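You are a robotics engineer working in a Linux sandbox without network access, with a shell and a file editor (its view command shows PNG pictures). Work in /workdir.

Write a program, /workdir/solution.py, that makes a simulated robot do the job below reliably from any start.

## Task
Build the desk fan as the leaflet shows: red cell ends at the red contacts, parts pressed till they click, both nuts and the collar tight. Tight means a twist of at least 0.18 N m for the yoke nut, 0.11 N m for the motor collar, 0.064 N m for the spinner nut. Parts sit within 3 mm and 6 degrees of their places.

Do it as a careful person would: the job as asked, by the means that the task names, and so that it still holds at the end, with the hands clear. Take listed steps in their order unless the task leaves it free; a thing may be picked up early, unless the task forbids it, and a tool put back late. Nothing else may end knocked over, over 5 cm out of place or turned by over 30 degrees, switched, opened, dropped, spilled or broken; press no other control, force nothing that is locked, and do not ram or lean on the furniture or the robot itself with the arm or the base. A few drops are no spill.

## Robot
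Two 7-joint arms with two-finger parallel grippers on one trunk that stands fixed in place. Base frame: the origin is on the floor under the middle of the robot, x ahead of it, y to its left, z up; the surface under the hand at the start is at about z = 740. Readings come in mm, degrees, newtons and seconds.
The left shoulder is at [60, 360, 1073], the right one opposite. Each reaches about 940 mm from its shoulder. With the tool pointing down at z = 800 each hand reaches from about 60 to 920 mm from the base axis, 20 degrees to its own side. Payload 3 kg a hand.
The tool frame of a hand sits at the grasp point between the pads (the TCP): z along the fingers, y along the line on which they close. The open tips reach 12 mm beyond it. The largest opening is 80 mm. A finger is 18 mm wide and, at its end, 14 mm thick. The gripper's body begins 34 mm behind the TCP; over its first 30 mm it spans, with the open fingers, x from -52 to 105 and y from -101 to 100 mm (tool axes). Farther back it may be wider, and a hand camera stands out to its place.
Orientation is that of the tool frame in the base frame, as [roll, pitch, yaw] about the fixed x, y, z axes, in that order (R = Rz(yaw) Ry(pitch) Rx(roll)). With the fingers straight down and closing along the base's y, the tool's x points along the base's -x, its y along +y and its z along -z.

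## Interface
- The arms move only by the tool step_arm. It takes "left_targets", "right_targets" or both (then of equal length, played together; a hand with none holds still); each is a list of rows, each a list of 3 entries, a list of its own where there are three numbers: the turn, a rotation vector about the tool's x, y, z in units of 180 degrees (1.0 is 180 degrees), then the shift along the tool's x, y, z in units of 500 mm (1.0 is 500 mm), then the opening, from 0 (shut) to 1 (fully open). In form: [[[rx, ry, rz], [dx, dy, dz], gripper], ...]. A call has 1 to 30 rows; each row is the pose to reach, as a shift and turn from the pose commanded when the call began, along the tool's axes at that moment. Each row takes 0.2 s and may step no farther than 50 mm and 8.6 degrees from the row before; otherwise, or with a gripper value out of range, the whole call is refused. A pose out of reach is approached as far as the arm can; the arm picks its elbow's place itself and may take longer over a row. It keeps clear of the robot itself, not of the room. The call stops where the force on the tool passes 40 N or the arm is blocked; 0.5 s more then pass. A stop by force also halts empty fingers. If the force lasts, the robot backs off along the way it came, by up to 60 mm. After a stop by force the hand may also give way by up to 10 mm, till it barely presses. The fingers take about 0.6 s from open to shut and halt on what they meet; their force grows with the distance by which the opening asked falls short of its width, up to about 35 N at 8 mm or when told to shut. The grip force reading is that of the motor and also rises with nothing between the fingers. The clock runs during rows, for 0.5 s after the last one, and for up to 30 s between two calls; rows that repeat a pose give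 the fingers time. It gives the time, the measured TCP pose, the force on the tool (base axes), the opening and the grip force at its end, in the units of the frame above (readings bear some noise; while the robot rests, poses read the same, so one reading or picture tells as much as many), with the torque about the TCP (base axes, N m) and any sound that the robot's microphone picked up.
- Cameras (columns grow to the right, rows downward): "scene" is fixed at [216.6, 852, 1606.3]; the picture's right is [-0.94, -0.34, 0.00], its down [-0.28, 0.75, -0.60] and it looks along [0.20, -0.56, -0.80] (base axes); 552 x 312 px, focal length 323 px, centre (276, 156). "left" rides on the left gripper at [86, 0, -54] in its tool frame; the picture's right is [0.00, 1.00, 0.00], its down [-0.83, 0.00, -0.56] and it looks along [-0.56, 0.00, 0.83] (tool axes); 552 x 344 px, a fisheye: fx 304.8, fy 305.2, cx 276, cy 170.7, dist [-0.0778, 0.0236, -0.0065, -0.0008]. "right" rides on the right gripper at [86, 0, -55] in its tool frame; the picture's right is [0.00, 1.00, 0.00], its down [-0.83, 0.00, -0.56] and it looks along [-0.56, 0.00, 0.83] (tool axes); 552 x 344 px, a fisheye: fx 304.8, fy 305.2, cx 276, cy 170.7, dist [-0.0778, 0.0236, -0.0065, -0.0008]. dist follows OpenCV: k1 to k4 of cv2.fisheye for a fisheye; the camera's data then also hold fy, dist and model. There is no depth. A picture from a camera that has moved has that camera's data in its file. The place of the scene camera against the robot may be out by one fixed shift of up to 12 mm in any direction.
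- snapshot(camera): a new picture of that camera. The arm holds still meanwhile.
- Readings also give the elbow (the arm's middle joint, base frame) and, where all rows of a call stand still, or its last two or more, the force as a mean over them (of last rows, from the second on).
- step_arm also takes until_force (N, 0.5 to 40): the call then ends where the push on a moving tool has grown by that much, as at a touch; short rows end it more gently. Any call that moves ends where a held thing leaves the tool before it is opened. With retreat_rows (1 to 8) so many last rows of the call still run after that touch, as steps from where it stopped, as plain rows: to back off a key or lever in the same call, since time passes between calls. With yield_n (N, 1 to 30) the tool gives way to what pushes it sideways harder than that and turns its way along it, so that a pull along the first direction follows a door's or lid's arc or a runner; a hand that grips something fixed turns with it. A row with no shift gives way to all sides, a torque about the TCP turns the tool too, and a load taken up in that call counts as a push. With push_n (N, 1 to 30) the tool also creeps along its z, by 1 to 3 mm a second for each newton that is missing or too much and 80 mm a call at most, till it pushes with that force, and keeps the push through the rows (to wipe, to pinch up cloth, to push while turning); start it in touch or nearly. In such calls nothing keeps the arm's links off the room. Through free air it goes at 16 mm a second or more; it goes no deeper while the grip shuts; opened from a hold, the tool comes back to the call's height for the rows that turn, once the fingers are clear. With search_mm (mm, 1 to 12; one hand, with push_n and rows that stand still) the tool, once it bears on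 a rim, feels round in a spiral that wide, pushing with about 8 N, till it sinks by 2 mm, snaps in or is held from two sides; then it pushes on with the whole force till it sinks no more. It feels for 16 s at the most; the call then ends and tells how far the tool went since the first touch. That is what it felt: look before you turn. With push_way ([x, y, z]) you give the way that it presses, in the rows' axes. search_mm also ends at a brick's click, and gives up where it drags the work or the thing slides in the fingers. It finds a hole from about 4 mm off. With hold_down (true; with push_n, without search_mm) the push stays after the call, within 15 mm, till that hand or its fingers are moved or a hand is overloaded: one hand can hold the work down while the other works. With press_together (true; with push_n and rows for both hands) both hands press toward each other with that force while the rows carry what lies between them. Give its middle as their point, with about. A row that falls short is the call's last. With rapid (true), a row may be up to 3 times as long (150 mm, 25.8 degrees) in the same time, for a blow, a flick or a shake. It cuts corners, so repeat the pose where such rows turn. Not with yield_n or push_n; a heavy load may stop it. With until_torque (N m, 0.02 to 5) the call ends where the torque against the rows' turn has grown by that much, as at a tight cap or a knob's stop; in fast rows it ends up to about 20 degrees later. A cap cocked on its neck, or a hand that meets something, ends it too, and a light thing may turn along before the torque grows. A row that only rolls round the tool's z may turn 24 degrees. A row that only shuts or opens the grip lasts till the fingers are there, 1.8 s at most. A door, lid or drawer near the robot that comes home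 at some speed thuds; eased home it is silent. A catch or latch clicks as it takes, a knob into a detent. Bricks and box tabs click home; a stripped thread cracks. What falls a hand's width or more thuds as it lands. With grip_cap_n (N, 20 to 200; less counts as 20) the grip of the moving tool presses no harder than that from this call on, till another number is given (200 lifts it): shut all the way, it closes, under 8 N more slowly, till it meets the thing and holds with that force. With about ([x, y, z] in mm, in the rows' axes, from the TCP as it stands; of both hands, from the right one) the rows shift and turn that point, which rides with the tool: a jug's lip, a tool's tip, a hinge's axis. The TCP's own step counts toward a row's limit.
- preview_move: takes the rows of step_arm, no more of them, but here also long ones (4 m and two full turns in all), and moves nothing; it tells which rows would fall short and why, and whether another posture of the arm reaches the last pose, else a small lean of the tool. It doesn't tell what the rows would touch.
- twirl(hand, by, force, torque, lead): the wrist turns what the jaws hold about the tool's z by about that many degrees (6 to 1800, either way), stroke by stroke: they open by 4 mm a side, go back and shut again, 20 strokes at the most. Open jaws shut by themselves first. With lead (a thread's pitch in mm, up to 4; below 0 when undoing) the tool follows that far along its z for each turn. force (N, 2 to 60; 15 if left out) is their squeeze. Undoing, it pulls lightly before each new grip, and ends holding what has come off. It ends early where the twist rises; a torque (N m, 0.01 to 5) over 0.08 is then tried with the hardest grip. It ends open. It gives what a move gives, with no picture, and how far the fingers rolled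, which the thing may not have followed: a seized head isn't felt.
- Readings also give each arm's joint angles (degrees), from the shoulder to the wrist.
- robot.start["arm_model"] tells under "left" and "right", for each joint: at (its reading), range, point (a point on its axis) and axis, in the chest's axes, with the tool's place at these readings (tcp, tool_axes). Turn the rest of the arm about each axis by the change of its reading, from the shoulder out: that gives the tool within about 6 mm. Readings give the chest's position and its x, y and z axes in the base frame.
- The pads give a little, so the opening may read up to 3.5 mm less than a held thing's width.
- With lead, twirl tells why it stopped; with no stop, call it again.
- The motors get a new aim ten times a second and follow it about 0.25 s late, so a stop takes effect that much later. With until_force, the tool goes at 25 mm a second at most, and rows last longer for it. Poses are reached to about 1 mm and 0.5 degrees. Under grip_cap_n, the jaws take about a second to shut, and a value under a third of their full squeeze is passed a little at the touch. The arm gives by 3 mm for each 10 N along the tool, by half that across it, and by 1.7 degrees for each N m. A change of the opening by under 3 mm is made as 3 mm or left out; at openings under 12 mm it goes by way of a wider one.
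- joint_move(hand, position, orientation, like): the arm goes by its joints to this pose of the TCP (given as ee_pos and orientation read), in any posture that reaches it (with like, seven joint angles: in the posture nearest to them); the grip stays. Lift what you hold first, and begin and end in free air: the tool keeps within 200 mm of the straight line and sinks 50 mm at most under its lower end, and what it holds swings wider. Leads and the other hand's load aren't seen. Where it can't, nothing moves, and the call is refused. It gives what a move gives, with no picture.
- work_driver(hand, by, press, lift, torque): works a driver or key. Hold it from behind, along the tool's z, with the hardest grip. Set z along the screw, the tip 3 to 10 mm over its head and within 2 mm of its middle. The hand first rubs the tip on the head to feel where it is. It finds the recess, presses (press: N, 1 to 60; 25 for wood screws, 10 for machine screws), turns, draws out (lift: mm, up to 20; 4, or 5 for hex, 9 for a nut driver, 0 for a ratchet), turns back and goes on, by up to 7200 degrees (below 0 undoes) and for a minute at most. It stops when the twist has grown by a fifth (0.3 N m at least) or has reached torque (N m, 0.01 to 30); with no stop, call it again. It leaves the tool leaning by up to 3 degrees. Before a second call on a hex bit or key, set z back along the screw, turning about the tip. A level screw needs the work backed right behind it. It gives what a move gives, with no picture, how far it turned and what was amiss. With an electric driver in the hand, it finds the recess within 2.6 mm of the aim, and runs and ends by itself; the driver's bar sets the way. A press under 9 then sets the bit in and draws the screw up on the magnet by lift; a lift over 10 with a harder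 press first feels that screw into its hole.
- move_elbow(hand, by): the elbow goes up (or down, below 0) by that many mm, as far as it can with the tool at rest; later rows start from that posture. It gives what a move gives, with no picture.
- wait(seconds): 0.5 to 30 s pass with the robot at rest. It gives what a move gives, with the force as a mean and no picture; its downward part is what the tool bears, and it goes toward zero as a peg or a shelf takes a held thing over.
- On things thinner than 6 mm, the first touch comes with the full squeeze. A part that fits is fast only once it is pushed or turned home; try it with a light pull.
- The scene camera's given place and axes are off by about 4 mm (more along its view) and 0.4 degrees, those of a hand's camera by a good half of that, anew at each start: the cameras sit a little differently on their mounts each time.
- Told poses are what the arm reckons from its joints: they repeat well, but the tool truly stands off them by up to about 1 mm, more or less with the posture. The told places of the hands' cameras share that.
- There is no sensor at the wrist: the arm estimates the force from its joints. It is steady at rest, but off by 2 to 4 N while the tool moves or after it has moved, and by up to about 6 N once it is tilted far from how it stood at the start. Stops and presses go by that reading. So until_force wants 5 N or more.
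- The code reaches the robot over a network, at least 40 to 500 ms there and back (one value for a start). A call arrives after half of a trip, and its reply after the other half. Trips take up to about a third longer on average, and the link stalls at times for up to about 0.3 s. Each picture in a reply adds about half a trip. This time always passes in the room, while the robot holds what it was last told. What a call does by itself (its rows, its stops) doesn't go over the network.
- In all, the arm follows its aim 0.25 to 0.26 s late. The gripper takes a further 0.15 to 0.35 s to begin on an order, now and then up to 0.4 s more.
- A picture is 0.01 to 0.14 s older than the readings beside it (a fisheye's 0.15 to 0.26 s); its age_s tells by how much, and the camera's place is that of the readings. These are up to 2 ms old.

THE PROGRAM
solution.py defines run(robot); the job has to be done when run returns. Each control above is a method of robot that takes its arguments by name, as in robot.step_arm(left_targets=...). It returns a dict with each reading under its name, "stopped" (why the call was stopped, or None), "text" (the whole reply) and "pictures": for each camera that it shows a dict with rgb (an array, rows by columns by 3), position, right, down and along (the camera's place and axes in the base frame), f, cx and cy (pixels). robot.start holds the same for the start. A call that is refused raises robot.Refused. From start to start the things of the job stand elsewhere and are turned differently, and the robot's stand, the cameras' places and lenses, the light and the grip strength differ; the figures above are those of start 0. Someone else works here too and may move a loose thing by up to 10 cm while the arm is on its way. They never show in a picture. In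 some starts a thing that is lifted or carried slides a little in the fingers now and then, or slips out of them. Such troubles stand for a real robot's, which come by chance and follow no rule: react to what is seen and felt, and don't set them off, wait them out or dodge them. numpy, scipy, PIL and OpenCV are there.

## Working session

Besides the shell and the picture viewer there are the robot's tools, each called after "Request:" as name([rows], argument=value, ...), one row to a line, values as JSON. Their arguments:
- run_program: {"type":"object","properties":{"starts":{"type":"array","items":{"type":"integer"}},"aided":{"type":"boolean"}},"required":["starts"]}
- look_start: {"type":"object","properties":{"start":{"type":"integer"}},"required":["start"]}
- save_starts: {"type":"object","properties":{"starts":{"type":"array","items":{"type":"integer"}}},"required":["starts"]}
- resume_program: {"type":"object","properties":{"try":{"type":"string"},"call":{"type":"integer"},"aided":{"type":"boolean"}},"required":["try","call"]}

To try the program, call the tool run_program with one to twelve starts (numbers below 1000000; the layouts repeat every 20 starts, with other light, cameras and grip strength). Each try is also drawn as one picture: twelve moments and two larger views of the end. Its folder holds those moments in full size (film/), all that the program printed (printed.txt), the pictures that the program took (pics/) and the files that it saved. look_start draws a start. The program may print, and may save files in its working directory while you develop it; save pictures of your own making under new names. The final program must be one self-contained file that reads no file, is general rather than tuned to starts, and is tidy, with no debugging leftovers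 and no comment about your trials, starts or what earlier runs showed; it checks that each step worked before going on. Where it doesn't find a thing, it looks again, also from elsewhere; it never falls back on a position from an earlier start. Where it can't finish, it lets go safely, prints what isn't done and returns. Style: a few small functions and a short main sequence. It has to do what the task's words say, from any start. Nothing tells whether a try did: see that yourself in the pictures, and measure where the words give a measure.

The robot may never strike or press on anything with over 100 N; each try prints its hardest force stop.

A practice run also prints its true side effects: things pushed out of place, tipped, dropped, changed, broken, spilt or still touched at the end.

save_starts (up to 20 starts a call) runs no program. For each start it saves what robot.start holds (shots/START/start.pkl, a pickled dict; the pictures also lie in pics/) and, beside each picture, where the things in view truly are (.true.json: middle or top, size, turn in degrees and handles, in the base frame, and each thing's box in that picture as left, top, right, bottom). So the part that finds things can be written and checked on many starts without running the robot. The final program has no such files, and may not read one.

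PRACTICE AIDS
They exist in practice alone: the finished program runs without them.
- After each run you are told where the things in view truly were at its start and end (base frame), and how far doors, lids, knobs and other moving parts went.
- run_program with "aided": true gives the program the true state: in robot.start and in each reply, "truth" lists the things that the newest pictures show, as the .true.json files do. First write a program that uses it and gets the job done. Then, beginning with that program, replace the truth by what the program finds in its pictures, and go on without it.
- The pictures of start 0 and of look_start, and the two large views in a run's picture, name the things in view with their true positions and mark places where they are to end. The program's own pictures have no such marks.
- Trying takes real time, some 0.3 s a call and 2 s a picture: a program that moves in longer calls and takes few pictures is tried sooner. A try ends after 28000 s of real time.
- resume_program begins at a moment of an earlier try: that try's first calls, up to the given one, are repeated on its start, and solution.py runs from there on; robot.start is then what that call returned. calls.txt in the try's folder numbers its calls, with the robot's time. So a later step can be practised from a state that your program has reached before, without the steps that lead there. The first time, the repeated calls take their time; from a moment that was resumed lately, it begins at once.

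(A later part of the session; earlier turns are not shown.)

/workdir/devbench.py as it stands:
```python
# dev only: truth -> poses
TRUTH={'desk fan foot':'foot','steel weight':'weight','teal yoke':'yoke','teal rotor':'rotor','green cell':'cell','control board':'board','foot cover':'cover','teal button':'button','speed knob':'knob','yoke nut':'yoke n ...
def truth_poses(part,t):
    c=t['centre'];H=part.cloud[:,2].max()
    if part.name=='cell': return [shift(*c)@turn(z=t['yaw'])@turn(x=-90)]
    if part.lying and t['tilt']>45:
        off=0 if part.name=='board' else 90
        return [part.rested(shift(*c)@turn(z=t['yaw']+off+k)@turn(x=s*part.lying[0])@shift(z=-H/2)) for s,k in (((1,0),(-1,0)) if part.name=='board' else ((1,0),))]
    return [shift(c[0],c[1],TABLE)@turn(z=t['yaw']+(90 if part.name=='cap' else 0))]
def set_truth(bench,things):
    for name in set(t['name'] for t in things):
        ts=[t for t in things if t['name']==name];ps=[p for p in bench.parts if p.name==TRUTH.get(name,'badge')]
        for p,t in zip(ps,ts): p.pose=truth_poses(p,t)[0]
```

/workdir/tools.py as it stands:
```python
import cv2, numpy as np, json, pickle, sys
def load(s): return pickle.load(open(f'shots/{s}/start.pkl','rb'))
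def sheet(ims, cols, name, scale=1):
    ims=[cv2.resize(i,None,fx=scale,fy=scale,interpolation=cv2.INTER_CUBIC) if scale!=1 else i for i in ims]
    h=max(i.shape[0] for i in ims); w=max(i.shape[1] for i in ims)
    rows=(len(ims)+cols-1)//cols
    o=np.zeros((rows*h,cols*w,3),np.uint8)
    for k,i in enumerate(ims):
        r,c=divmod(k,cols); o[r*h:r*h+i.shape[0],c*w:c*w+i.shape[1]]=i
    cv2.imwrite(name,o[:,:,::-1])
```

```bash
cd /workdir; cat src/g_work.py src/h_job.py src/z_main.py
```

```text
# ---------------------------------------------------------------- looking

def measure(bench, part, views, freedom, least=0.0, starts=(), reaches=(10, 6, 4, 3, 2), loyalty=1.0, **options):
    """Corrects a part's pose from pictures, beginning at that pose and at other starts.

    The fit that shows most of the part's edges and paints counts. Returns that score, which has to reach the least."""
    others = [thing.item for thing in bench.things([part, *part.riders]) if apart(thing.pose, part.pose) < 250]
    fits = []
    for start in (part.pose, *starts):
        motion, edges = fit(part.items(start), views, freedom, others, reaches=reaches, **options)
        fits.append((edges * np.sqrt(paint_share(part.items(motion @ start), views, others)), motion @ start))
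    score, pose = max(fits, key=lambda entry: entry[0] * (loyalty if entry is fits[0] else 1))
    check(score >= least, f"the {part.name} is not where it should be")
    part.move_to(pose)
    return score


def leeway(part, spread, lift=0.0):
    """The freedom of a part that slides and turns on the table, or in all ways if it lies on something else.
    With lift, several views also tell its height."""
    loose = spread * part.is_aloft()
    return spread, spread, max(lift, loose), loose, loose, spread * (len(part.rests()) > 1)


def viewpoints(bench, hand, target, distance, yaws):
    """Tool poses from which a hand's camera looks at a point."""
    cloud = bench.cloud()
    for yaw in yaws:
        for tilt in (10, 25, -10, 40):
            tool = turn(z=hand.chain.bearing(shift(*target)) - hand.chain.sense * yaw) @ turn(y=tilt) @ DOWN
            tool = shift(*(target - apply(tool, CAMERA + distance * GAZE))) @ tool
            if bench.can_stand(hand, raised(tool, -25), 80, cloud):
                yield tool
                break


def look_round(bench, hands, target, distance, count):
    """Pictures of a point from several sides, by the first of the hands that can take enough."""
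    yaws = (0, 90, -90, 170, 45, -45) if count > 2 else (60, -40, 0, 120, -90)
    choices = [(hand, list(islice(viewpoints(bench, hand, target, far, yaws), count))) for far in (distance, distance + 50) for hand in hands]
    hand, tools = max(choices, key=lambda choice: min(len(choice[1]), 2 + count // 4))
    check(tools, "there is no room to look")
    views = []
    for tool in sorted(tools, key=lambda tool: hand.chain.posture(tool)[6]):
        bench.travel(hand, tool, 80)
        views.append(hand.look())
    return views


def survey(bench):
    """Looks over the whole table, each time from other places, and finds the foot and all loose things."""
    aside, views = np.array([(0, 0), (-35, 45), (20, -40)][bench.surveys % 3]), []
    bench.surveys += 1
    for hand, rows in ((bench.right, (-260, 0)), (bench.left, (250, 520))):
        for y, way in zip(rows, (1, -1)):
            for x, tilt in ((370, 30), (520, 25), (670, 18))[::way]:
                tool = shift(*(x, y) + aside, HIGH) @ turn(y=tilt) @ DOWN
                if hand.chain.slack(hand.chain.posture(tool)) > 3:
                    bench.travel(hand, tool, 80)
                    views.append(hand.look())
    plan = Plan(views)
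    bench.leaflet.pose = find_leaflet(plan)
    plan.area = plan.bound(bench.leaflet.pose)
    bench.spots = plan.grid[::12, ::12][ndimage.binary_erosion(plan.area, iterations=30)[::12, ::12]][:, :2]
    found = identify([part for part in bench.parts if part not in bench.foot.riders], plan)
    for part, pose in found.items():
        part.move_to(pose)
    cells = [pose for part, pose in found.items() if part.beds]
    if len(cells) == 2 and apart(*cells) < 50:
        bench.tray.pose = shift(*(cells[0] + cells[1])[:2, 3] / 2, TABLE) @ turn(z=heading(cells[0]))


def all_rests(part):
    """All ways in which a part may rest where it is."""
    middle = span(apply(part.pose, part.cloud))[0]
    return [shift(*(middle - span(apply(rest, part.cloud))[0])) @ rest for rest in part.rests()]


def calibrate(bench, hand, parts):
    """Finds how a hand's camera sits on its mount, from one of some parts seen from all sides and from the fingers."""
    part = parts[bench.setbacks % len(parts)]
    check(part.pose is not None, f"the {part.name} was not found")
    views = look_round(bench, [hand], part.pose[:3, 3] + 15 * UP, 190, 4)
    loose = 2.5, 2.5, 2.5, 0.3, 0.3, 0.3
    measure(bench, part, views, leeway(part, 5), mount_freedom=loose, reaches=(16, 12, 8))
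    measure(bench, part, views[::2], leeway(part, 3), starts=all_rests(part))
    measure(bench, part, views, leeway(part, 3), 0.55 - 0.03 * bench.setbacks, mount_freedom=loose, reaches=(8, 6, 4, 3, 2, 2))
    hand.mount_error = inv(views[0].told) @ views[0].pose


def inspect(bench, part):
    """Looks closely at the foot or a loose part, to be sure that it is there and how it lies."""
    check(part.pose is not None, f"the {part.name} was not found")
    points = part.points()
    middle, size = (points.min(0) + points.max(0)) / 2, np.ptp(points, axis=0).max()
    views = look_round(bench, bench.hands, middle, 130 + size / 2, 3 if len(part.attitudes()) > 1 else 2)
    starts = likeliest(part, all_rests(part), views, 9, 8 if part.riders else 16)
    measure(bench, part, views, leeway(part, 5), 0.25, starts, reaches=(14, 9, 5, 3, 2))
    measure(bench, part, views, leeway(part, 1, 0.5), reaches=(4, 3, 2))
    part.settle()


def follow_foot(bench, views, turned=0.0):
    """Finds the foot with all that is on it again, after it may have slid a little or turned clockwise."""
    starts = [bench.foot.pose @ turn(z=-angle) for angle in np.arange(6, turned + 3, 6)]
    measure(bench, bench.foot, views, leeway(bench.foot, 3, 0.5 * (len(views) > 1)), 0.22, starts, reaches=(12, 8, 5, 3, 2))
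    bench.foot.settle()


def regard(bench, hand):
    """Takes a picture and finds how the held part sits in the fingers now. It may have slid, or swung if it hangs aside."""
    part, view = hand.held, hand.look()
    part.pose, view.load = hand.pose @ hand.hold, ()
    starts = [raised(part.pose, z) for z in (-4, 4)]
    starts += [hand.pose @ turn(y=angle) @ hand.hold for angle in (-12, -8, -4, 4, 8, 12) if part.hangs]
    measure(bench, part, [view], (0.1, 0.2, 0.5, 0.1, 0.25 + 2 * part.hangs, 0.1), 0.22, starts, loyalty=1.2, pivot=upright(hand.pose))
    hand.hold = inv(hand.pose) @ part.pose
    view.load = hand.load()
    return view


# ---------------------------------------------------------------- taking and putting down

def pick(bench, part, move):
    hand, grip, part.pose = move.hand, inv(move.source) @ move.pick, move.source
    bench.travel(hand, raised(move.pick, 55), move.width + 2 * GAP)
    from_above = hand.look()
    measure(bench, part, [from_above], leeway(part, 2), 0.25)
    tool = part.pose @ grip
    hand.approach(tool)
    check(apart(hand.pose, tool) < 2.5, f"the fingers met something on their way to the {part.name}")
    measure(bench, part, [from_above, hand.look()], leeway(part, 1, 0.5), reaches=(5, 3, 2))
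    hand.grip(0)
    check(0.8 * move.width - 1 < hand.width < move.width + 2.5, f"the fingers missed the {part.name}")
    pivot = shift(*part.pose[:3, 3] - hand.pose[:3, 3]) @ upright(hand.pose)
    measure(bench, part, [hand.look()], np.multiply(leeway(part, 1, 1), (0.25, 1, 0.25, 1, 1, 1)), reaches=(6, 4, 3, 2), pivot=pivot)
    hand.held, hand.hold, hand.held_width = part, inv(hand.pose) @ part.pose, hand.width
    hand.way_back = move._replace(goal=part.pose, result=part.pose, home=False)
    hand.rise(30)


def release(hand):
    hand.held = None
    hand.go(hand.eased())
    hand.grip(max(hand.width + 7, 14))
    hand.rise(40)


def put_down(bench, move):
    hand, part = move.hand, move.hand.held
    tool = move.goal @ inv(hand.hold)
    tool = raised(tool, too_low(tool))
    bench.travel(hand, raised(tool, 25))
    hand.approach(tool)
    part.pose = move.result
    release(hand)


def make_room(bench, part):
    """Moves away the loose thing that crowds a part most, or its seat if the part can be gripped."""
    place = part.home if any(bench.put_downs(part, part.pose)) else part.pose

    def crowding(other):
        points = other.points()
        return (points[:, 2] - np.linalg.norm(points[:, :2] - place[:2, 3], axis=1) / 1.5).max()

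    other = max(bench.things([part, bench.foot, *bench.foot.riders, *bench.fixtures]), key=crowding, default=None)
    check(other and apart(other.pose, place) < 220, f"there is no way to grip the {part.name}")
    inspect(bench, other)
    move = next(bench.put_downs(other, other.pose, avoid=(part.pose, part.home)), None)
    check(move, f"there is no way to make room for the {part.name}")
    pick(bench, other, move)
    put_down(bench, move)


def fetch(bench, part):
    """Takes a part with the left hand as it is needed, if need be by way of other places on the table."""
    for _ in range(7):
        inspect(bench, part)
        move = bench.plan(part)
        if move is None:
            make_room(bench, part)
            continue
        pick(bench, part, move)
        if move.home:
            return move
        put_down(bench, move)
    raise Trouble(f"the {part.name} could not be brought to its seat")


# ---------------------------------------------------------------- mounting

ASIDES = (0, 0), (0, 0), (1, 0), (-1, 0), (0, 0.9), (0, -0.9), (2, 0), (-2, 0), (1, 1), (-1, -1), (1, -1), (-1, 1)


def line_up(bench, part, seat, aside):
    """Brings the held part to hover over its seat, or a little aside. Returns its pose on that seat."""
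    hand, views = bench.left, []
    for height in (65, 15):
        bench.travel(hand, raised(part.onto.pose @ seat, part.entry + height) @ inv(hand.hold))
        views.append(regard(bench, hand))
    measure(bench, bench.foot, views, (0.5, 0.5, 0.2, 0, 0, 0.3), 0.25, reaches=(7, 5, 3, 2))
    goal = part.onto.pose @ seat
    hand.hover(shift(*upright(hand.pose)[:2, :2] @ aside, part.entry + 2) @ goal)
    return goal


def sink(bench, part, goal):
    """Lowers the hovering part with no more than a light push. Tells whether it went in."""
    hand, within = bench.left, 3.5 if part.press else 2
    gap = lambda: (hand.pose @ hand.hold - goal)[2, 3]
    hand.lower(raised(hand.aim, -gap() - (0 if part.short else 1 if part.hangs else 3)), 7)
    if part.hangs:
        regard(bench, hand)
    before = np.inf
    while not part.hangs and within < gap() < before - 0.8:
        before = gap()
        hand.push(9)
    log('  gap', part.name, gap(), (hand.pose @ hand.hold - goal)[:2, 3], lean(inv(goal) @ hand.pose @ hand.hold), hand.force, hand.clicks)
    return gap() <= within and lean(inv(goal) @ hand.pose @ hand.hold) < 3


def press(hand, part):
    """Pushes harder and harder until there is a click, and tells whether there was."""
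    for force in range(12, part.press + 1, 6):
        hand.push(force)
        if hand.clicks:
            return True
    hand.rise(-2)
    return hand.clicks > 0


def set_in(bench, part, move):
    """Sets the held part on its seat, or on the start of its thread, and presses it home if the fingers can."""
    hand, seat = bench.left, inv(part.onto.pose) @ move.goal
    hand.clicks = 0
    for aside in ASIDES:
        goal = raised(line_up(bench, part, seat, aside), part.thread.length if part.thread else 0)
        went_in = sink(bench, part, goal)
        if went_in and part.press and not part.short and not part.hangs:
            went_in = press(hand, part)
            log('  pressed', part.name, (hand.pose @ hand.hold - goal)[2, 3], hand.force, hand.clicks)
        if went_in or hand.clicks and part.press:
            part.pose = raised(goal, -part.short)
            bench.foot.riders.append(part)
            release(hand)
            part.fast = part.press > 0 and hand.clicks > 0
            return
    raise Trouble(f"the {part.name} does not go in")


def check_seat(bench, part, condition, trouble):
    """A part that isn't on its seat as it should be counts as loose again, to be found and set in anew."""
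    if not condition:
        bench.foot.riders.remove(part)
        part.tumbled = True
        raise Trouble(trouble)


def press_home(bench, part):
    """Presses a part that lies on its seat till it clicks: a wide one with the palm, others with the shut fingers."""
    hand, cloud = bench.left, bench.cloud([part])
    reach, opening, yaws, tilts = (-34.5, 60, ALONG_X, TILTS[:1]) if part.hangs else (12, 0, ANY_YAW, TILTS[:3])
    spot = shift(*part.home[:2, 3], part.points()[:, 2].max() + reach)
    tools = [spot @ turn(z=heading(part.pose) + yaw) @ turn(y=tilt) @ DOWN for tilt in tilts for yaw in yaws]
    tools.sort(key=lambda tool: hand.chain.strain(tool) + 3 * angle_between(tool, upright(tool)) + angle_between(tool, hand.pose) / 10)
    tool = next((tool for tool in tools if bench.can_stand(hand, tool, opening, cloud)), None)
    check(tool is not None, f"there is no room to press the {part.name}")
    bench.travel(hand, raised(tool, part.short + 15), opening)
    hand.lower(raised(tool, -2), 7)
    log('  touch', part.name, hand.pose[2, 3] - tool[2, 3], hand.force, hand.clicks)
    part.fast = hand.pose[2, 3] - tool[2, 3] < part.short + 5 and press(hand, part)
    log('  pressed', part.name, hand.pose[2, 3] - tool[2, 3], hand.force, hand.clicks)
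    hand.rise(60)
    check_seat(bench, part, part.fast, f"the {part.name} did not click")


def stroke_window(bench, hand, part):
    """The tool pose and the angle of the longest stroke for which there is room round a nut."""
    point, width, _ = part.grips[0]
    cloud, angles = bench.cloud([part]), np.arange(0, 360, 2)
    tools = [part.home @ shift(*point) @ DOWN @ turn(z=angle) for angle in angles]
    free = np.array([comes_down(raised(tool, -1.5), width + 9, cloud) for tool in tools])
    for stroke in (70, 46, 26, 22):
        room_for = ndimage.minimum_filter1d(free, stroke // 2 + 4, mode="wrap")
        middles = [tools[k] for k in np.flatnonzero(room_for & np.roll(room_for, 1) | room_for & (stroke < 26))]
        middles = [tool for tool in middles if hand.chain.strain(tool) < np.inf]
        for middle in sorted(middles, key=hand.chain.strain):
            ends = [middle @ turn(z=side * stroke / 2) for side in SIDES]
            if all(bench.can_stand(hand, end, width + 9, cloud) for end in ends):
                return ends[0], stroke
    raise Trouble(f"there is no room to turn the {part.name}")


def look_at_nut(bench, hand, part, turned):
    """Lifts the hand off a nut and follows the foot. Returns how far the nut is above its seat."""
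    hand.rise(70, rest=2)
    view = hand.look()
    follow_foot(bench, [view], turned)
    measure(bench, part, [view], (0, 0, 2, 0, 0, 0), reaches=(6, 4, 3, 2))
    return part.pose[2, 3] - part.home[2, 3]


def tighten(bench, part):
    """Turns a nut down in strokes. The hand pushes as it turns, which holds the foot against the twist."""
    hand, thread, width = bench.left, part.thread, part.grips[0][1]
    opening, readings, twists, start = width + 9, [], [0.0], None
    for count in range(1, 200):
        if start is None:
            start, angle = stroke_window(bench, hand, part)
            bench.travel(hand, raised(start, 70), opening)
            check(hand.approach(start), f"the fingers met something on their way to the {part.name}")
        firm = twists[-1] > 0.14
        turned = min(angle, 26) if firm else angle
        hand.play([hand.aim] * (5 if firm else 3) + rolls(hand.aim, turned), 0, push_n=thread.push if firm else 6)
        check(abs(hand.width - width) < 4, f"the fingers missed the {part.name}")
        part.turned += turned / 360
        readings.append(hand.torque[2])
        twists.append(readings[-1] - np.median(readings))
        log('  stroke', count, angle, 'firm' * int(firm), 'Tz', readings[-1], twists[-1], 'z', hand.pose[2, 3] - start[2, 3], hand.force, hand.width)
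        eased = hand.eased()
        if twists[-1] <= 0.14 and count % 6:
            back = rolls(eased, -turned)
            hand.play([eased] * 2 + back + between(back[-1], start), [0] + [opening] * (len(back) + 1 + len(between(back[-1], start))))
            continue
        hand.play([eased] * 2, [0, opening])
        height, start = look_at_nut(bench, hand, part, turned if twists[-1] > 0.14 else 0), None
        log('  height', height, part.turned); truth(part.name, 'foot')
        if min(twists[-3:-1]) > 0.14 and min(twists[-2:]) > thread.twist + 0.12:
            part.fast = part.turned > 0.6 * thread.turns
            return check(part.fast, f"the {part.name} is tight too early")
        check(count * angle < 1.5 * thread.turns * 360 + 200, f"the {part.name} does not get tight")


def confirm(bench, part):
    """Looks at the fan as it is now, to follow the foot and to see that a part that is still free is on its seat."""
    target = np.r_[bench.foot.pose[:2, 3], bench.foot.points()[:, 2].max() - 25]
    views = look_round(bench, [bench.left], target, 185, 2)
    follow_foot(bench, views)
    if not part.fast:
        height = part.pose[2, 3]
        score = measure(bench, part, views, (0.5, 0.5, 1, 0, 0, 1.0 * (part.spins != ANY_YAW)), reaches=(5, 3, 2))
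        log('  seat', part.name, (inv(part.home) @ part.pose)[:3, 3], round(wrap(heading(inv(part.home) @ part.pose), 180), 1))
        check_seat(bench, part, score > 0.22, f"the {part.name} is not on its seat")
        part.pose = at_height(part.pose, height)


def mount(bench, part):
    if bench.setbacks:
        inspect(bench, bench.foot)
    if part not in bench.foot.riders:
        set_in(bench, part, fetch(bench, part))
    if part.press and not part.fast:
        press_home(bench, part)
    confirm(bench, part)
    if part.thread and not part.fast:
        tighten(bench, part)
        part.pose = part.home
        confirm(bench, part)


# ---------------------------------------------------------------- the job

def let_go(bench):
    """Puts back what a hand holds, and lifts the hands off the work."""
    for hand in bench.hands:
        hand.aim = hand.eased() if hand.force[2] < 4 else hand.aim
        if hand.held:
            hand.grip(0)
            hand.rise(45)
            put_down(bench, hand.way_back)
        elif hand not in bench.parked:
            release(hand)


def insist(bench, step, *things):
    """Does a step. After a setback it lets go, looks over the table anew and tries again."""
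    for bench.setbacks in range(7):
        try:
            if bench.setbacks:
                let_go(bench)
                survey(bench)
            return step(bench, *things)
        except (Trouble, bench.left.robot.Refused) as trouble:
            print(f"Setback: {trouble}")
    raise Trouble("too many setbacks")


def find_all(bench):
    if not bench.setbacks:
        survey(bench)
    missing = [part.name for part in bench.parts if part.pose is None]
    check(not missing or bench.setbacks > 1, f"not found: {', '.join(missing)}")


def run(robot):
    bench = Bench(robot)
    to_do = bench.parts[1:]
    try:
        insist(bench, find_all)
        insist(bench, calibrate, bench.right, bench.named("guard", "cover", "foot"))
        insist(bench, calibrate, bench.left, bench.named("foot"))
        insist(bench, find_all)
        while to_do:
            insist(bench, mount, to_do[0])
            to_do.pop(0)
    except Trouble:
        print("Not done:", ", ".join(part.name for part in to_do))
    for step in (let_go, lambda bench: bench.park(bench.left)):
        with suppress(Trouble, robot.Refused):
            step(bench)
```

```bash
cd /workdir; cat mk.sh full.py devrun.py; cat und.py; cat dbg.py; wc -l mock.py devbench.py; nproc; free -g | head -2
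```

```text
#!/bin/bash
# mk.sh main.py [state.pkl]
export LC_ALL=C; cd /workdir; cat src/[a-y]*_*.py devbench.py devrun.py $1 > solution.py
if [ -n "$2" ]; then echo "STATE='$(base64 -w0 $2)'" >> solution.py; else echo "STATE=None" >> solution.py; fi
python3 -m py_compile solution.py
def run(robot):
    b=begin(robot,STATE)
    try:
        if not STATE:
            insist(b,find_all);insist(b,calibrate,b.right,b.named('guard','cover','foot'));insist(b,calibrate,b.left,b.named('foot'));insist(b,find_all)
        for part in b.parts[1:]:
            if part not in b.foot.riders or (part.thread or part.press) and not part.fast: insist(b,mount,part)
        save_state(b,'done')
    except Trouble as t: print('Not done from',part.name if 'part' in dir() else 'start',t)
    except Exception: log(traceback.format_exc());print('crash')
    for step in (let_go, lambda bench: bench.park(bench.left)):
        with suppress(Trouble, robot.Refused): step(b)
    finish()

# ================= dev harness
import pickle,os,time,traceback
np.set_printoptions(precision=1,suppress=True,linewidth=200)
LOG=open('log.txt','w',buffering=1)
DETAIL=open('detail.txt','w',buffering=1)
def log(*a): print(*[f'{x:.2f}' if isinstance(x,float) else x for x in a],file=LOG)
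class Spy:
    def __init__(s,robot,n=0): s.r=robot;s.start=robot.start;s.Refused=robot.Refused;s.n=n;s.truth={};s.clock=0;s.note(robot.start);s.verbose=False
    def note(s,rep):
        s.fresh=rep.get('truth',[]);names=set(t['name'] for t in rep.get('truth',[]))
        for n in names: s.truth[n]=[t for t in rep['truth'] if t['name']==n]
    def __getattr__(s,k):
        def f(**kw):
            rep=getattr(s.r,k)(**kw);s.n+=1;s.note(rep);s.clock=rep.get('clock',s.clock)
            extra={a:b for a,b in rep.items() if not a.startswith(('left_','right_','chest','left joints','right joints','stops so')) and a not in('text','pictures','truth','clock','arm_model','taken') and b is not None and not a.startswith('stopped in')}
            if 'stopped' in extra: extra['stopped']=extra['stopped'][11:].split('; the comm')[0].replace('the force on the tool changed by as much as was asked','touch')
            for sd in('left','right'):
                if (sd+'_targets' in kw or kw.get('hand')==sd) and sd+'_ee_pos' in rep:
                    print(s.n,s.clock,k,sd[0],len(kw.get(sd+'_targets',[])),{a:b for a,b in kw.items() if 'targets' not in a and a not in('push_way','hand','like','position','orientation')} or '',rep[sd+'_ee_pos'],rep[sd+'_orientation'],'F',rep[sd+'_ft_force'],'T',rep[sd+'_torque'],'w',rep[sd+'_gripper_width'],rep[sd+'_gripper_force'],extra or '',file=DETAIL)
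            if extra.get('stopped','').endswith('touch') and len(extra)==1: extra=None
            if extra: log('   #',s.n,k,extra)
            return rep
        return f
def overlay(view,items,centre,size,out=400,others=()):
    c=view.project(np.array(centre,float));h=size/2*305/np.linalg.norm(view.eye-centre);s=out/(2*h)
    M=np.array([[s,0,out/2-s*c[0]],[0,s,out/2-s*c[1]]])
    im=cv2.warpAffine(view.rgb,M,(out,out),flags=cv2.INTER_CUBIC).clip(0,255).astype(np.uint8)
    for k,(shape,pose) in enumerate(items):
        P,_=visible_edges(shape,pose,view,[it for j,it in enumerate(items) if j!=k]+list(others))
        for u in (view.project(apply(pose,P))*s+M[:,2]):
            cv2.circle(im,(int(round(u[0])),int(round(u[1]))),1,[(255,0,255),(255,255,0),(0,255,255)][k%3],-1)
    return im
_fit=fit;FITS=[]
_look=Hand.look
def look(self):
    p=self.listen(self.robot.snapshot(camera=self.side))['pictures'][self.side];p=dict(p,tool=self.pose,width=self.width)
    v=View(p,self.mount_error,self.load());v.n=SPY.n;v.meta={k:x for k,x in p.items() if k!='rgb'};v.meta['mount']=self.mount_error;v.meta['side']=self.side
    v.meta['parts']=[(q.name,q.pose,q in BENCH.foot.riders) for q in BENCH.parts];v.meta['held']=(self.held and BENCH.parts.index(self.held),self.hold)
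    v.meta['truth']=SPY.fresh
    META[SPY.n]=v.meta;cv2.imwrite(f'p{SPY.n:04d}.png',p['rgb'][:,:,::-1])
    return v
Hand.look=look;META={}
_measure=measure
def measure(bench,part,views,freedom,*a,**o):
    import sys
    who=sys._getframe(1).f_code.co_name;b=part.pose;t=time.time()
    least=a[0] if a else o.pop('least',0);keep=[(p,p.pose) for p in (part,*part.riders)]
    sh=_measure(bench,part,views,freedom,0,*a[1:],**o);d=part.pose
    pv=o.get('pivot');pv=shift(*b[:3,3]) if pv is None else pv;m=inv(pv)@d@inv(b)@pv
    log('  fit',who,views[0].n,part.name,len(part.riders) or '','share',float(sh),'moved',m[:3,3],rotvec(m),f'z{part.rested(d)[2,3]-d[2,3]:+.1f}' if freedom[2] and who in('pick','inspect','follow_foot','line_up') and part is not bench.left.held else '',f'{time.time()-t:.0f}s' if time.time()-t>3 else '',err(part,views[-1]))
    for v in views: FITS.append((v.n,[(bench.parts.index(p),p.pose) for p in (part,*part.riders)],sh))
    if sh<least:
        for p,q in keep: p.pose=q
        raise Trouble(f"the {part.name} is not where it should be")
    return sh
def centre(part,pose=None):
    c=(part.cloud.min(0)+part.cloud.max(0))/2;return apply(part.pose if pose is None else pose,c)
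def err(part,view):
    ts=[t for t in view.meta['truth'] if TRUTH.get(t['name'])==part.name]
    if not ts: return ''
    c=centre(part);t=min(ts,key=lambda t:np.linalg.norm(c-t['centre']))
    return f"err {c-t['centre']}"+(f" y{wrap(heading(part.pose)-t['yaw'],90):.1f}" if part.spins!=ANY_YAW else '')+(f" tilt{t['tilt']}" if t['tilt'] else '')
_print=print
def print(*a,**k):
    if not k: log('!!',*a)
    _print(*a,**k)
_fetch,_pick,_mount=fetch,pick,mount
def pick(b,part,move,*a):
    tl=lambda T:round(np.degrees(np.arcsin(T[2,0])))
    log(' pick',part.name,move.hand.side,'tilt',tl(move.pick),tl(move.goal@inv(move.source)@move.pick),'stage',part.stage(move.source),'home' if move.home else move.goal[:2,3]);_pick(b,part,move,*a);log('   width',move.hand.width)
def mount(b,part):
    save_state(b,'before '+part.name)
    try: _mount(b,part)
    except Trouble: log(traceback.format_exc().splitlines()[-7:-1:2] if 0 else '');raise
HK=('aim','opening','mount_error','hold','held_width','clicks','pose','joints','width','force','torque')
def save_state(bench,name):
    ix=lambda p:p and bench.parts.index(p)
    st=dict(n=SPY.n,start={k:v for k,v in START.items() if k!='pictures'},parts=[p.pose for p in bench.parts],fast=[(p.fast,p.tumbled,p.turned) for p in bench.parts],riders=[ix(p) for p in bench.foot.riders],fix=[f.pose for f in bench.fixtures],spots=bench.spots,
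      surveys=bench.surveys,hands=[({k:getattr(h,k) for k in HK},ix(h.held),h in bench.parked) for h in bench.hands])
    pickle.dump(st,open(f'state{SPY.n}.pkl','wb'));log('== state',name,'call',SPY.n,'t',float(SPY.clock))
    pickle.dump((META,FITS),open('meta.pkl','wb'))
def restore(b,st):
    for p,a in zip(b.parts,st['parts']): p.pose=a
    for p,a in zip(b.parts,st['fast']): p.fast,p.tumbled,p.turned=a if isinstance(a,tuple) else (a,False,0)
    b.foot.riders=[b.parts[k] for k in st['riders']]
    for f,a in zip(b.fixtures,st['fix']): f.pose=a
    b.spots,b.surveys=st['spots'],st['surveys']
    for h,(d,held,parked) in zip(b.hands,st['hands']):
        h.__dict__.update(d);h.held=held and b.parts[held]
        if parked: b.parked.add(h)
def begin(robot,state=None):
    global SPY,BENCH,START
    st=state and pickle.loads(__import__('base64').b64decode(state))
    SPY=Spy(robot,st['n'] if st else 0)
    if st: SPY.start=st['start']
    START=SPY.start;BENCH=b=Bench(SPY)
    if st: restore(b,st)
    return b
def finish():
    pickle.dump((META,FITS),open('meta.pkl','wb'));log('end call',SPY.n,'t',float(SPY.clock))
def tell(hand,goal,what=''):
    e=(hand.pose-goal)[:3,3];log('  ',what,'off',e,'rot',rotvec(hand.pose@inv(goal)),'F',hand.force,'T',np.round(hand.torque*100),'w',hand.width)

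def truth(*names):
    log('   truth',[(TRUTH.get(n,n),t['centre'],t['yaw'],t['tilt']) for n,ts in SPY.truth.items() if TRUTH.get(n) in names for t in ts])
# und.py run:n:truthname ... crops round the true place
from dev import *
exec(open('devbench.py').read())
parts=make_parts();ims=[]
def gv(run,n):
    d=glob.glob(f'runs/{int(run.split("_")[0]):03d}_start'+run.split('_')[1])[0];M,F=pickle.load(open(d+'/meta.pkl','rb'));m=M[n]
    return View(dict(m,rgb=cv2.imread(f'{d}/p{n:04d}.png')[:,:,::-1]),m['mount']),m
if __name__=='__main__':
  for a in sys.argv[1:]:
    run,ns,name=a.split(':')
    for n in ns.split(','):
        v,m=gv(run,int(n));p=[q for q in parts if q.name.startswith(name)][0];P=m['parts'][parts.index(p)][1];c=apply(P,p.cloud.mean(0))
        ts=[t for t in m['truth'] if TRUTH.get(t['name'])==p.name]
        if ts: c=np.array(min(ts,key=lambda t:np.linalg.norm(c-t['centre']))['centre'])
        ims.append(overlay(v,[],c,np.ptp(p.cloud,axis=0).max()*1.35+8,200))
  sheet(ims,9,'v/a.png')
import sys
S_=int(sys.argv[1]);name=sys.argv[2];sys.argv=sys.argv[:1]
exec(open('mock.py').read())
S=S_;R=Mock(S);b=Bench(R);R.attach(b);survey(b)
for p in b.parts[1:]:
    if p.name==name: break
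    p.pose=p.home;b.foot.riders.append(p)
print(p.pose[:3,3],'foot',b.foot.pose[:3,3],heading(b.foot.pose),'r',[np.linalg.norm(p.pose[:2,3]-h.chain.shoulder[:2]).round() for h in b.hands])
for q in b.things([p]):
    d=cKDTree(q.points()[:,:2]).query(p.points()[:,:2])[0].min()
    if d<90: print(' near',q.name,d.round(),q.points()[:,2].max().round())
cl=b.cloud()
def why(h,tool,op,cl):
    j=h.chain.posture(tool)
    return 'low' if too_low(tool)>.2 else 'ik' if h.chain.slack(j)<5 else 'up' if h.chain.slack(h.chain.solve(raised(tool,70),j))<3 else 'arm' if arm_room(h.chain,j,cl)<=10 else 'hit' if not comes_down(tool,op,cl) else 'ok'
from collections import Counter
for h in b.hands:
    for t in TILTS: print(h.side,t,dict(Counter(why(h,tool,w+10,cl) for c,s,tool,w in grips(p,p.pose,(t,)))))
for t in TILTS: print('home',t,dict(Counter(why(b.left,tool,w+4,b.cloud([p])) for sp in p.spins[:2] for c,s,tool,w in grips(p,raised(p.home,p.short)@turn(z=sp),(t,)))))
  78 mock.py
  13 devbench.py
  91 total
2
               total        used        free      shared  buff/cache   available
Mem:               3           0           3           0           0           3
```

```bash
cd /workdir; cat mock.py; cat devbench.py; cat lg.sh dt.sh; cat show.py
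```

```text
# mock.py STARTS : the whole job on an ideal kinematic robot (planner and logic test)
exec(open("dev.py").read())
exec(open('devbench.py').read())
import time,json,traceback,os
V=os.environ.get('V')
def log(*a):
    if V: print(*a)
def truth(*a): pass
class Mock:
    class Refused(Exception): pass
    def __init__(s,n):
        s.start=load(n);s.st={k:v for k,v in s.start.items() if k!='pictures'};s.clock=0;s.n=0;s.turned=0;s.swings=0;s.need=1e9;s.short=[]
    def attach(s,b): s.b=b;s.aim={h.side:h.pose for h in b.hands};s.j={h.side:h.joints for h in b.hands};s.want=30
    def reply(s,h,w=None,**k):
        T=s.aim[h.side];s.n+=1
        s.st.update({h.side+'_ee_pos':T[:3,3],h.side+'_orientation':Rotation.from_matrix(T[:3,:3]).as_euler('xyz',degrees=True),h.side+'_joint angles':s.j[h.side]})
        if w is not None: s.st[h.side+'_gripper_width']=w if w>0 else s.want
        return dict(s.st,stopped=None,**k)
    def step_arm(s,**k):
        h=s.b.left if 'left_targets' in k else s.b.right;rows=k[h.side+'_targets'];A=s.aim[h.side];prev=A;assert 1<=len(rows)<=30
        for r,d,w in rows:
            T=A@shift(*np.array(d)*500)@turn(*np.array(r)*180);rv=rotvec(inv(prev)@T);assert 0<=w<=1
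            assert apart(T,prev)<=50 and (np.linalg.norm(rv)<=8.6 or np.linalg.norm(rv[:2])<.01 and apart(T,prev)<.01 and abs(rv[2])<=24),(apart(T,prev),rv)
            j=h.chain.solve(T,s.j[h.side]);prev=T
            if j is None: s.short.append(T[:3,3].round())
            else: s.j[h.side]=j
        s.aim[h.side]=T;s.clock+=.2*len(rows)+.8
        if 'push_n' in k: s.turned+=max(0,rotvec(inv(A)@T)[2])
        s.st['left_torque']=[0,0,.5*('push_n' in k and s.turned>s.need)]
        return s.reply(h,w*80,heard='snap' if 'push_n' in k else None)
    def joint_move(s,hand,position,orientation,like):
        h=getattr(s.b,hand);T=shift(*position);T[:3,:3]=Rotation.from_euler('xyz',orientation,degrees=True).as_matrix();s.aim[hand]=T;s.j[hand]=np.array(like);s.clock+=5;s.swings+=1
        return s.reply(h)
Hand.look=lambda s:None
def measure(bench,part,*a,**k): return 1
def regard(b,h): return None
def likeliest(*a): return []
def calibrate(bench,hand,parts): look_round(bench, [hand], parts[bench.setbacks%len(parts)].pose[:3, 3] + 15 * UP, 190, 4)
def displace(b,p,rng,pose,far,out=False):
    for _ in range(300):
        a=rng.uniform(0,6.3) if not out else np.radians(b.left.chain.bearing(p.pose))+rng.normal(0,.5+_/50);q=shift(far*np.cos(a),far*np.sin(a))@pose
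        if cKDTree(b.cloud([p])[:,:2]).query(apply(q,p.cloud)[:,:2])[0].min()>15 and np.linalg.norm(b.spots-q[:2,3],axis=1).min()<50: p.pose=q;return
def survey(b):
    if b.spots is None:
        poses,b.leaflet.pose,b.spots=pickle.load(open(f'data/lay{S}.pkl','rb'))
        for p,q in zip(b.parts,poses): p.pose=q;p.settle()
        cells=[p.pose for p in b.parts if p.beds];b.tray.pose = shift(*(cells[0] + cells[1])[:2, 3] / 2, TABLE) @ turn(z=heading(cells[0]))
        rng=np.random.default_rng(S+int(os.environ.get('SEED',0))*100)
        if os.environ.get('F'): displace(b,b.foot,rng,b.foot.pose,100,True)
        if os.environ.get('T'):
          for p in b.parts[1:]:
            p.tumbled=True;A=p.attitudes();k=len(A)-1 if p.beds else rng.integers(len(A)>1,len(A))
            displace(b,p,rng,shift(*p.pose[:2,3])@turn(z=rng.uniform(0,360))@A[k],rng.uniform(20,100))
_pick,_tighten,_win=pick,tighten,stroke_window
def pick(b,part,m):
    tl=lambda T:round(np.degrees(np.arcsin(T[2,0])));R.want=m.width-.8
    pl=m.goal@inv(m.source)@m.pick;SEQ.append((f'({part.name})' if part is not p else '')+f'{m.hand.side[0]}{tl(m.pick)}'+(f'/{tl(pl)}' if tl(m.pick)!=tl(pl) else '')+(f'd{too_low(pl):.0f}' if too_low(pl)>2 else ''));_pick(b,part,m)
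def tighten(b,p): R.turned=0;R.need=p.thread.turns*230;_tighten(b,p)
def stroke_window(*a):
    r=_win(*a)
    if f'w{r[1]}' not in SEQ: SEQ.append(f'w{r[1]}')
    return r
_print=print
def print(*a): SEQ.append('!'+a[0][9:]) if str(a[0]).startswith('Setback') else _print(*a,flush=True)
for S in map(int,sys.argv[1:]):
    R=Mock(S);b=Bench(R);R.attach(b);OUT=[];SEQ=[];T0=time.time()
    try:
        insist(b,find_all);insist(b,calibrate,b.right,b.named('guard','cover','foot'));insist(b,calibrate,b.left,b.named('foot'))
        for p in b.parts[1:]:
            SEQ=[];t0=time.time()
            try: insist(b,mount,p)
            except Trouble:
                SEQ=['FAIL']+sorted(set(SEQ));p.pose=p.home
                if p not in b.foot.riders: b.foot.riders.append(p)
            if R.short: SEQ.append(f'short{R.short[0]}');R.short=[]
            if SEQ!=['l0'] or time.time()-t0>8: OUT.append(p.name+':'+'>'.join(SEQ)+(f'({time.time()-t0:.0f}s)' if time.time()-t0>8 else ''))
    except Exception: _print(traceback.format_exc().splitlines()[-5:],set(SEQ))
    print(S,f'r{np.linalg.norm(b.foot.pose[:2,3]-[60,360]):.0f} t{R.clock:.0f} sw{R.swings} cpu{time.time()-T0:.0f}',' '.join(OUT))
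# dev only: truth -> poses
TRUTH={'desk fan foot':'foot','steel weight':'weight','teal yoke':'yoke','teal rotor':'rotor','green cell':'cell','control board':'board','foot cover':'cover','teal button':'button','speed knob':'knob','yoke nut':'yoke nut','fan drum':'drum','pivot cap':'cap','fan motor':'motor','motor collar':'collar','spinner nut':'spinner nut','fan guard':'guard','hub cap':'badge'}
def truth_poses(part,t):
    c=t['centre'];H=part.cloud[:,2].max()
    if part.name=='cell': return [shift(*c)@turn(z=t['yaw'])@turn(x=-90)]
    if part.lying and t['tilt']>45:
        off=0 if part.name=='board' else 90
        return [part.rested(shift(*c)@turn(z=t['yaw']+off+k)@turn(x=s*part.lying[0])@shift(z=-H/2)) for s,k in (((1,0),(-1,0)) if part.name=='board' else ((1,0),))]
    return [shift(c[0],c[1],TABLE)@turn(z=t['yaw']+(90 if part.name=='cap' else 0))]
def set_truth(bench,things):
    for name in set(t['name'] for t in things):
        ts=[t for t in things if t['name']==name];ps=[p for p in bench.parts if p.name==TRUTH.get(name,'badge')]
        for p,t in zip(ps,ts): p.pose=truth_poses(p,t)[0]
#!/bin/bash
# lg.sh run_start [grep pattern]
sed 's/ moved / /; s/share //; s/\[ */[/g; s/  */ /g; s/np.float64//g; s/-0\. /0 /g; s/-0\.\]/0]/g; s/ T \[[^]]*\]//; s/step_arm //; s/(left hand)//' runs/$(printf %03d $((10#${1%_*})))_start${1#*_}/log.txt | cut -c1-${W:-220} | grep -E "${2:-.}"
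#!/bin/bash
# dt.sh RUN_START from to
awk -v a=$2 -v b=$3 '$1>=a && $1<=b' runs/$(printf %03d $((10#${1%_*})))_start${1#*_}/detail.txt | sed "s/step_arm //; s/ (left hand)//; s/, / /g; s/'until_force': /u/; s/'push_n': /p/; s/'stopped': //; s/'//g" | cut -c1-${W:-170}
# show.py run n:size[:part] ... -> v/a.png ; overlays the fitted poses
from dev import *
import sys
run=glob.glob(f'runs/{int(sys.argv[1].split("_")[0]):03d}_start'+(sys.argv[1].split('_')[1] if '_' in sys.argv[1] else '*'))[0]
META,FITS=pickle.load(open(run+'/meta.pkl','rb'));parts=make_parts()
def getview(n):
    m=META[n];return View(dict(m,rgb=cv2.imread(f'{run}/p{n:04d}.png')[:,:,::-1]),m['mount'],[(parts[m['held'][0]].shape,m['tool']@m['held'][1])] if m['held'][0] else [])
if __name__=='__main__':
  ims=[]
  for a in sys.argv[2:]:
    a=a.split(':');n=int(a[0]);v=getview(n);m=META[n]
    if len(a)==1: ims.append(v.rgb.astype(np.uint8));continue
    it={k:P for nn,L,sh in FITS if nn==n for k,P in L}
    c=v.tool[:3,3]+v.tool[:3,2]*10
    if len(a)>2 and a[2] not in('','-'):
        k=[i for i,p in enumerate(parts) if p.name.startswith(a[2].rstrip('2'))][-1 if a[2][-1]=='2' else 0];P=it.get(k,m['parts'][k][1]);c=apply(P,parts[k].cloud.mean(0))
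    ims.append(overlay(v,[] if a[-1]=='-' else [(parts[k].shape,P) for k,P in it.items()],c,float(a[1]),400))
  sheet(ims,min(4 if ims[0].shape[1]==400 else 3,len(ims)),'v/a.png')
```

```bash
cd /workdir; cat dev.py | head -40; python3 und.py 37_60:73,75,77:button 37_61:103,105,107:knob 37_61:155,157,159:knob 37_61:161,163,165:yoke\ nut 37_61:183,185,187:yoke\ nut 37_61:209,211,213:yoke\ nut 37_62:75,77,79:collar 37_63:76,78,80:spinner 37_64:106,108,110:badge 37_64:132,134,136:badge 37_64:219,221,223:badge 37_65:82,84,86:cap
```

```text
import os;os.environ["OMP_NUM_THREADS"]=os.environ["OPENBLAS_NUM_THREADS"]="1"
import pickle,glob,sys
src=''.join(open(f).read() for f in sorted(glob.glob('/workdir/src/[a-y]*_*.py')))
exec(src)
from tools import sheet,load
np.set_printoptions(precision=2,suppress=True,linewidth=200)
def overlay(view,items,centre,size,out=480,others=()):
    """crop of about size mm around centre with outlines"""
    c=view.project(np.array(centre,float));h=size/2*305/np.linalg.norm(view.eye-centre);s=out/(2*h)
    M=np.array([[s,0,out/2-s*c[0]],[0,s,out/2-s*c[1]]])
    im=cv2.warpAffine(view.rgb,M,(out,out),flags=cv2.INTER_CUBIC).clip(0,255).astype(np.uint8)
    for k,(shape,pose) in enumerate(items):
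        P,_=visible_edges(shape,pose,view,[it for j,it in enumerate(items) if j!=k]+list(others))
        for u in (view.project(apply(pose,P))*s+M[:,2]):
            cv2.circle(im,(int(round(u[0])),int(round(u[1]))),1,[(255,0,255),(255,255,0),(0,255,255)][k%3],-1)
    return im
def ortho(view,pose,z,half,px=4,grid=10):
    g=np.arange(-half,half,1/px);X,Y=np.meshgrid(g,-g)
    m=view.project(apply(pose,np.dstack([X,Y,z+0*X]))).astype(np.float32)
    im=cv2.remap(view.rgb,m,None,cv2.INTER_CUBIC).clip(0,255).astype(np.uint8)
    if grid:
      for a in np.arange(-(half//grid)*grid,half,grid):
        for b in np.arange(-(half//grid)*grid,half,grid):
            cv2.circle(im,(int((a+half)*px),int((b+half)*px)),2 if a==0 or b==0 else 1,(255,0,255),-1)
    return im
def fitdims(make,d0,pose,views,free=(5,5,2,0,0,5),mount=0,reaches=(5,4,3,2,2,2,2),sig=3,others=()):
    """fits the numbers of a shape, with its pose and the mount"""
    d=np.array(d0,float);n=len(d);spread=np.maximum(np.r_[free,np.broadcast_to(mount,6),np.broadcast_to(sig,n)],1e-3);tot=np.zeros(12+n)
    def allpts(d,eye):
        L=[l for s in make(*d) for l in s.outline(eye)];return L
    for reach in reaches:
        R,O,W=[],[],[]
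        for v in views:
            eye=apply(inv(pose),v.eye);L=allpts(d,eye);P=np.vstack([l[0] for l in L]);T=np.vstack([l[1] for l in L])
            seen=v.sees(apply(pose,P))
            for s in make(*d): seen&=~s.hides(P,eye)
            for sh,pl in others:
                for s in sh: seen&=~s.hides(apply(inv(pl)@pose,P),apply(inv(pl),v.eye))
            D=[]
            for k in range(n):
```

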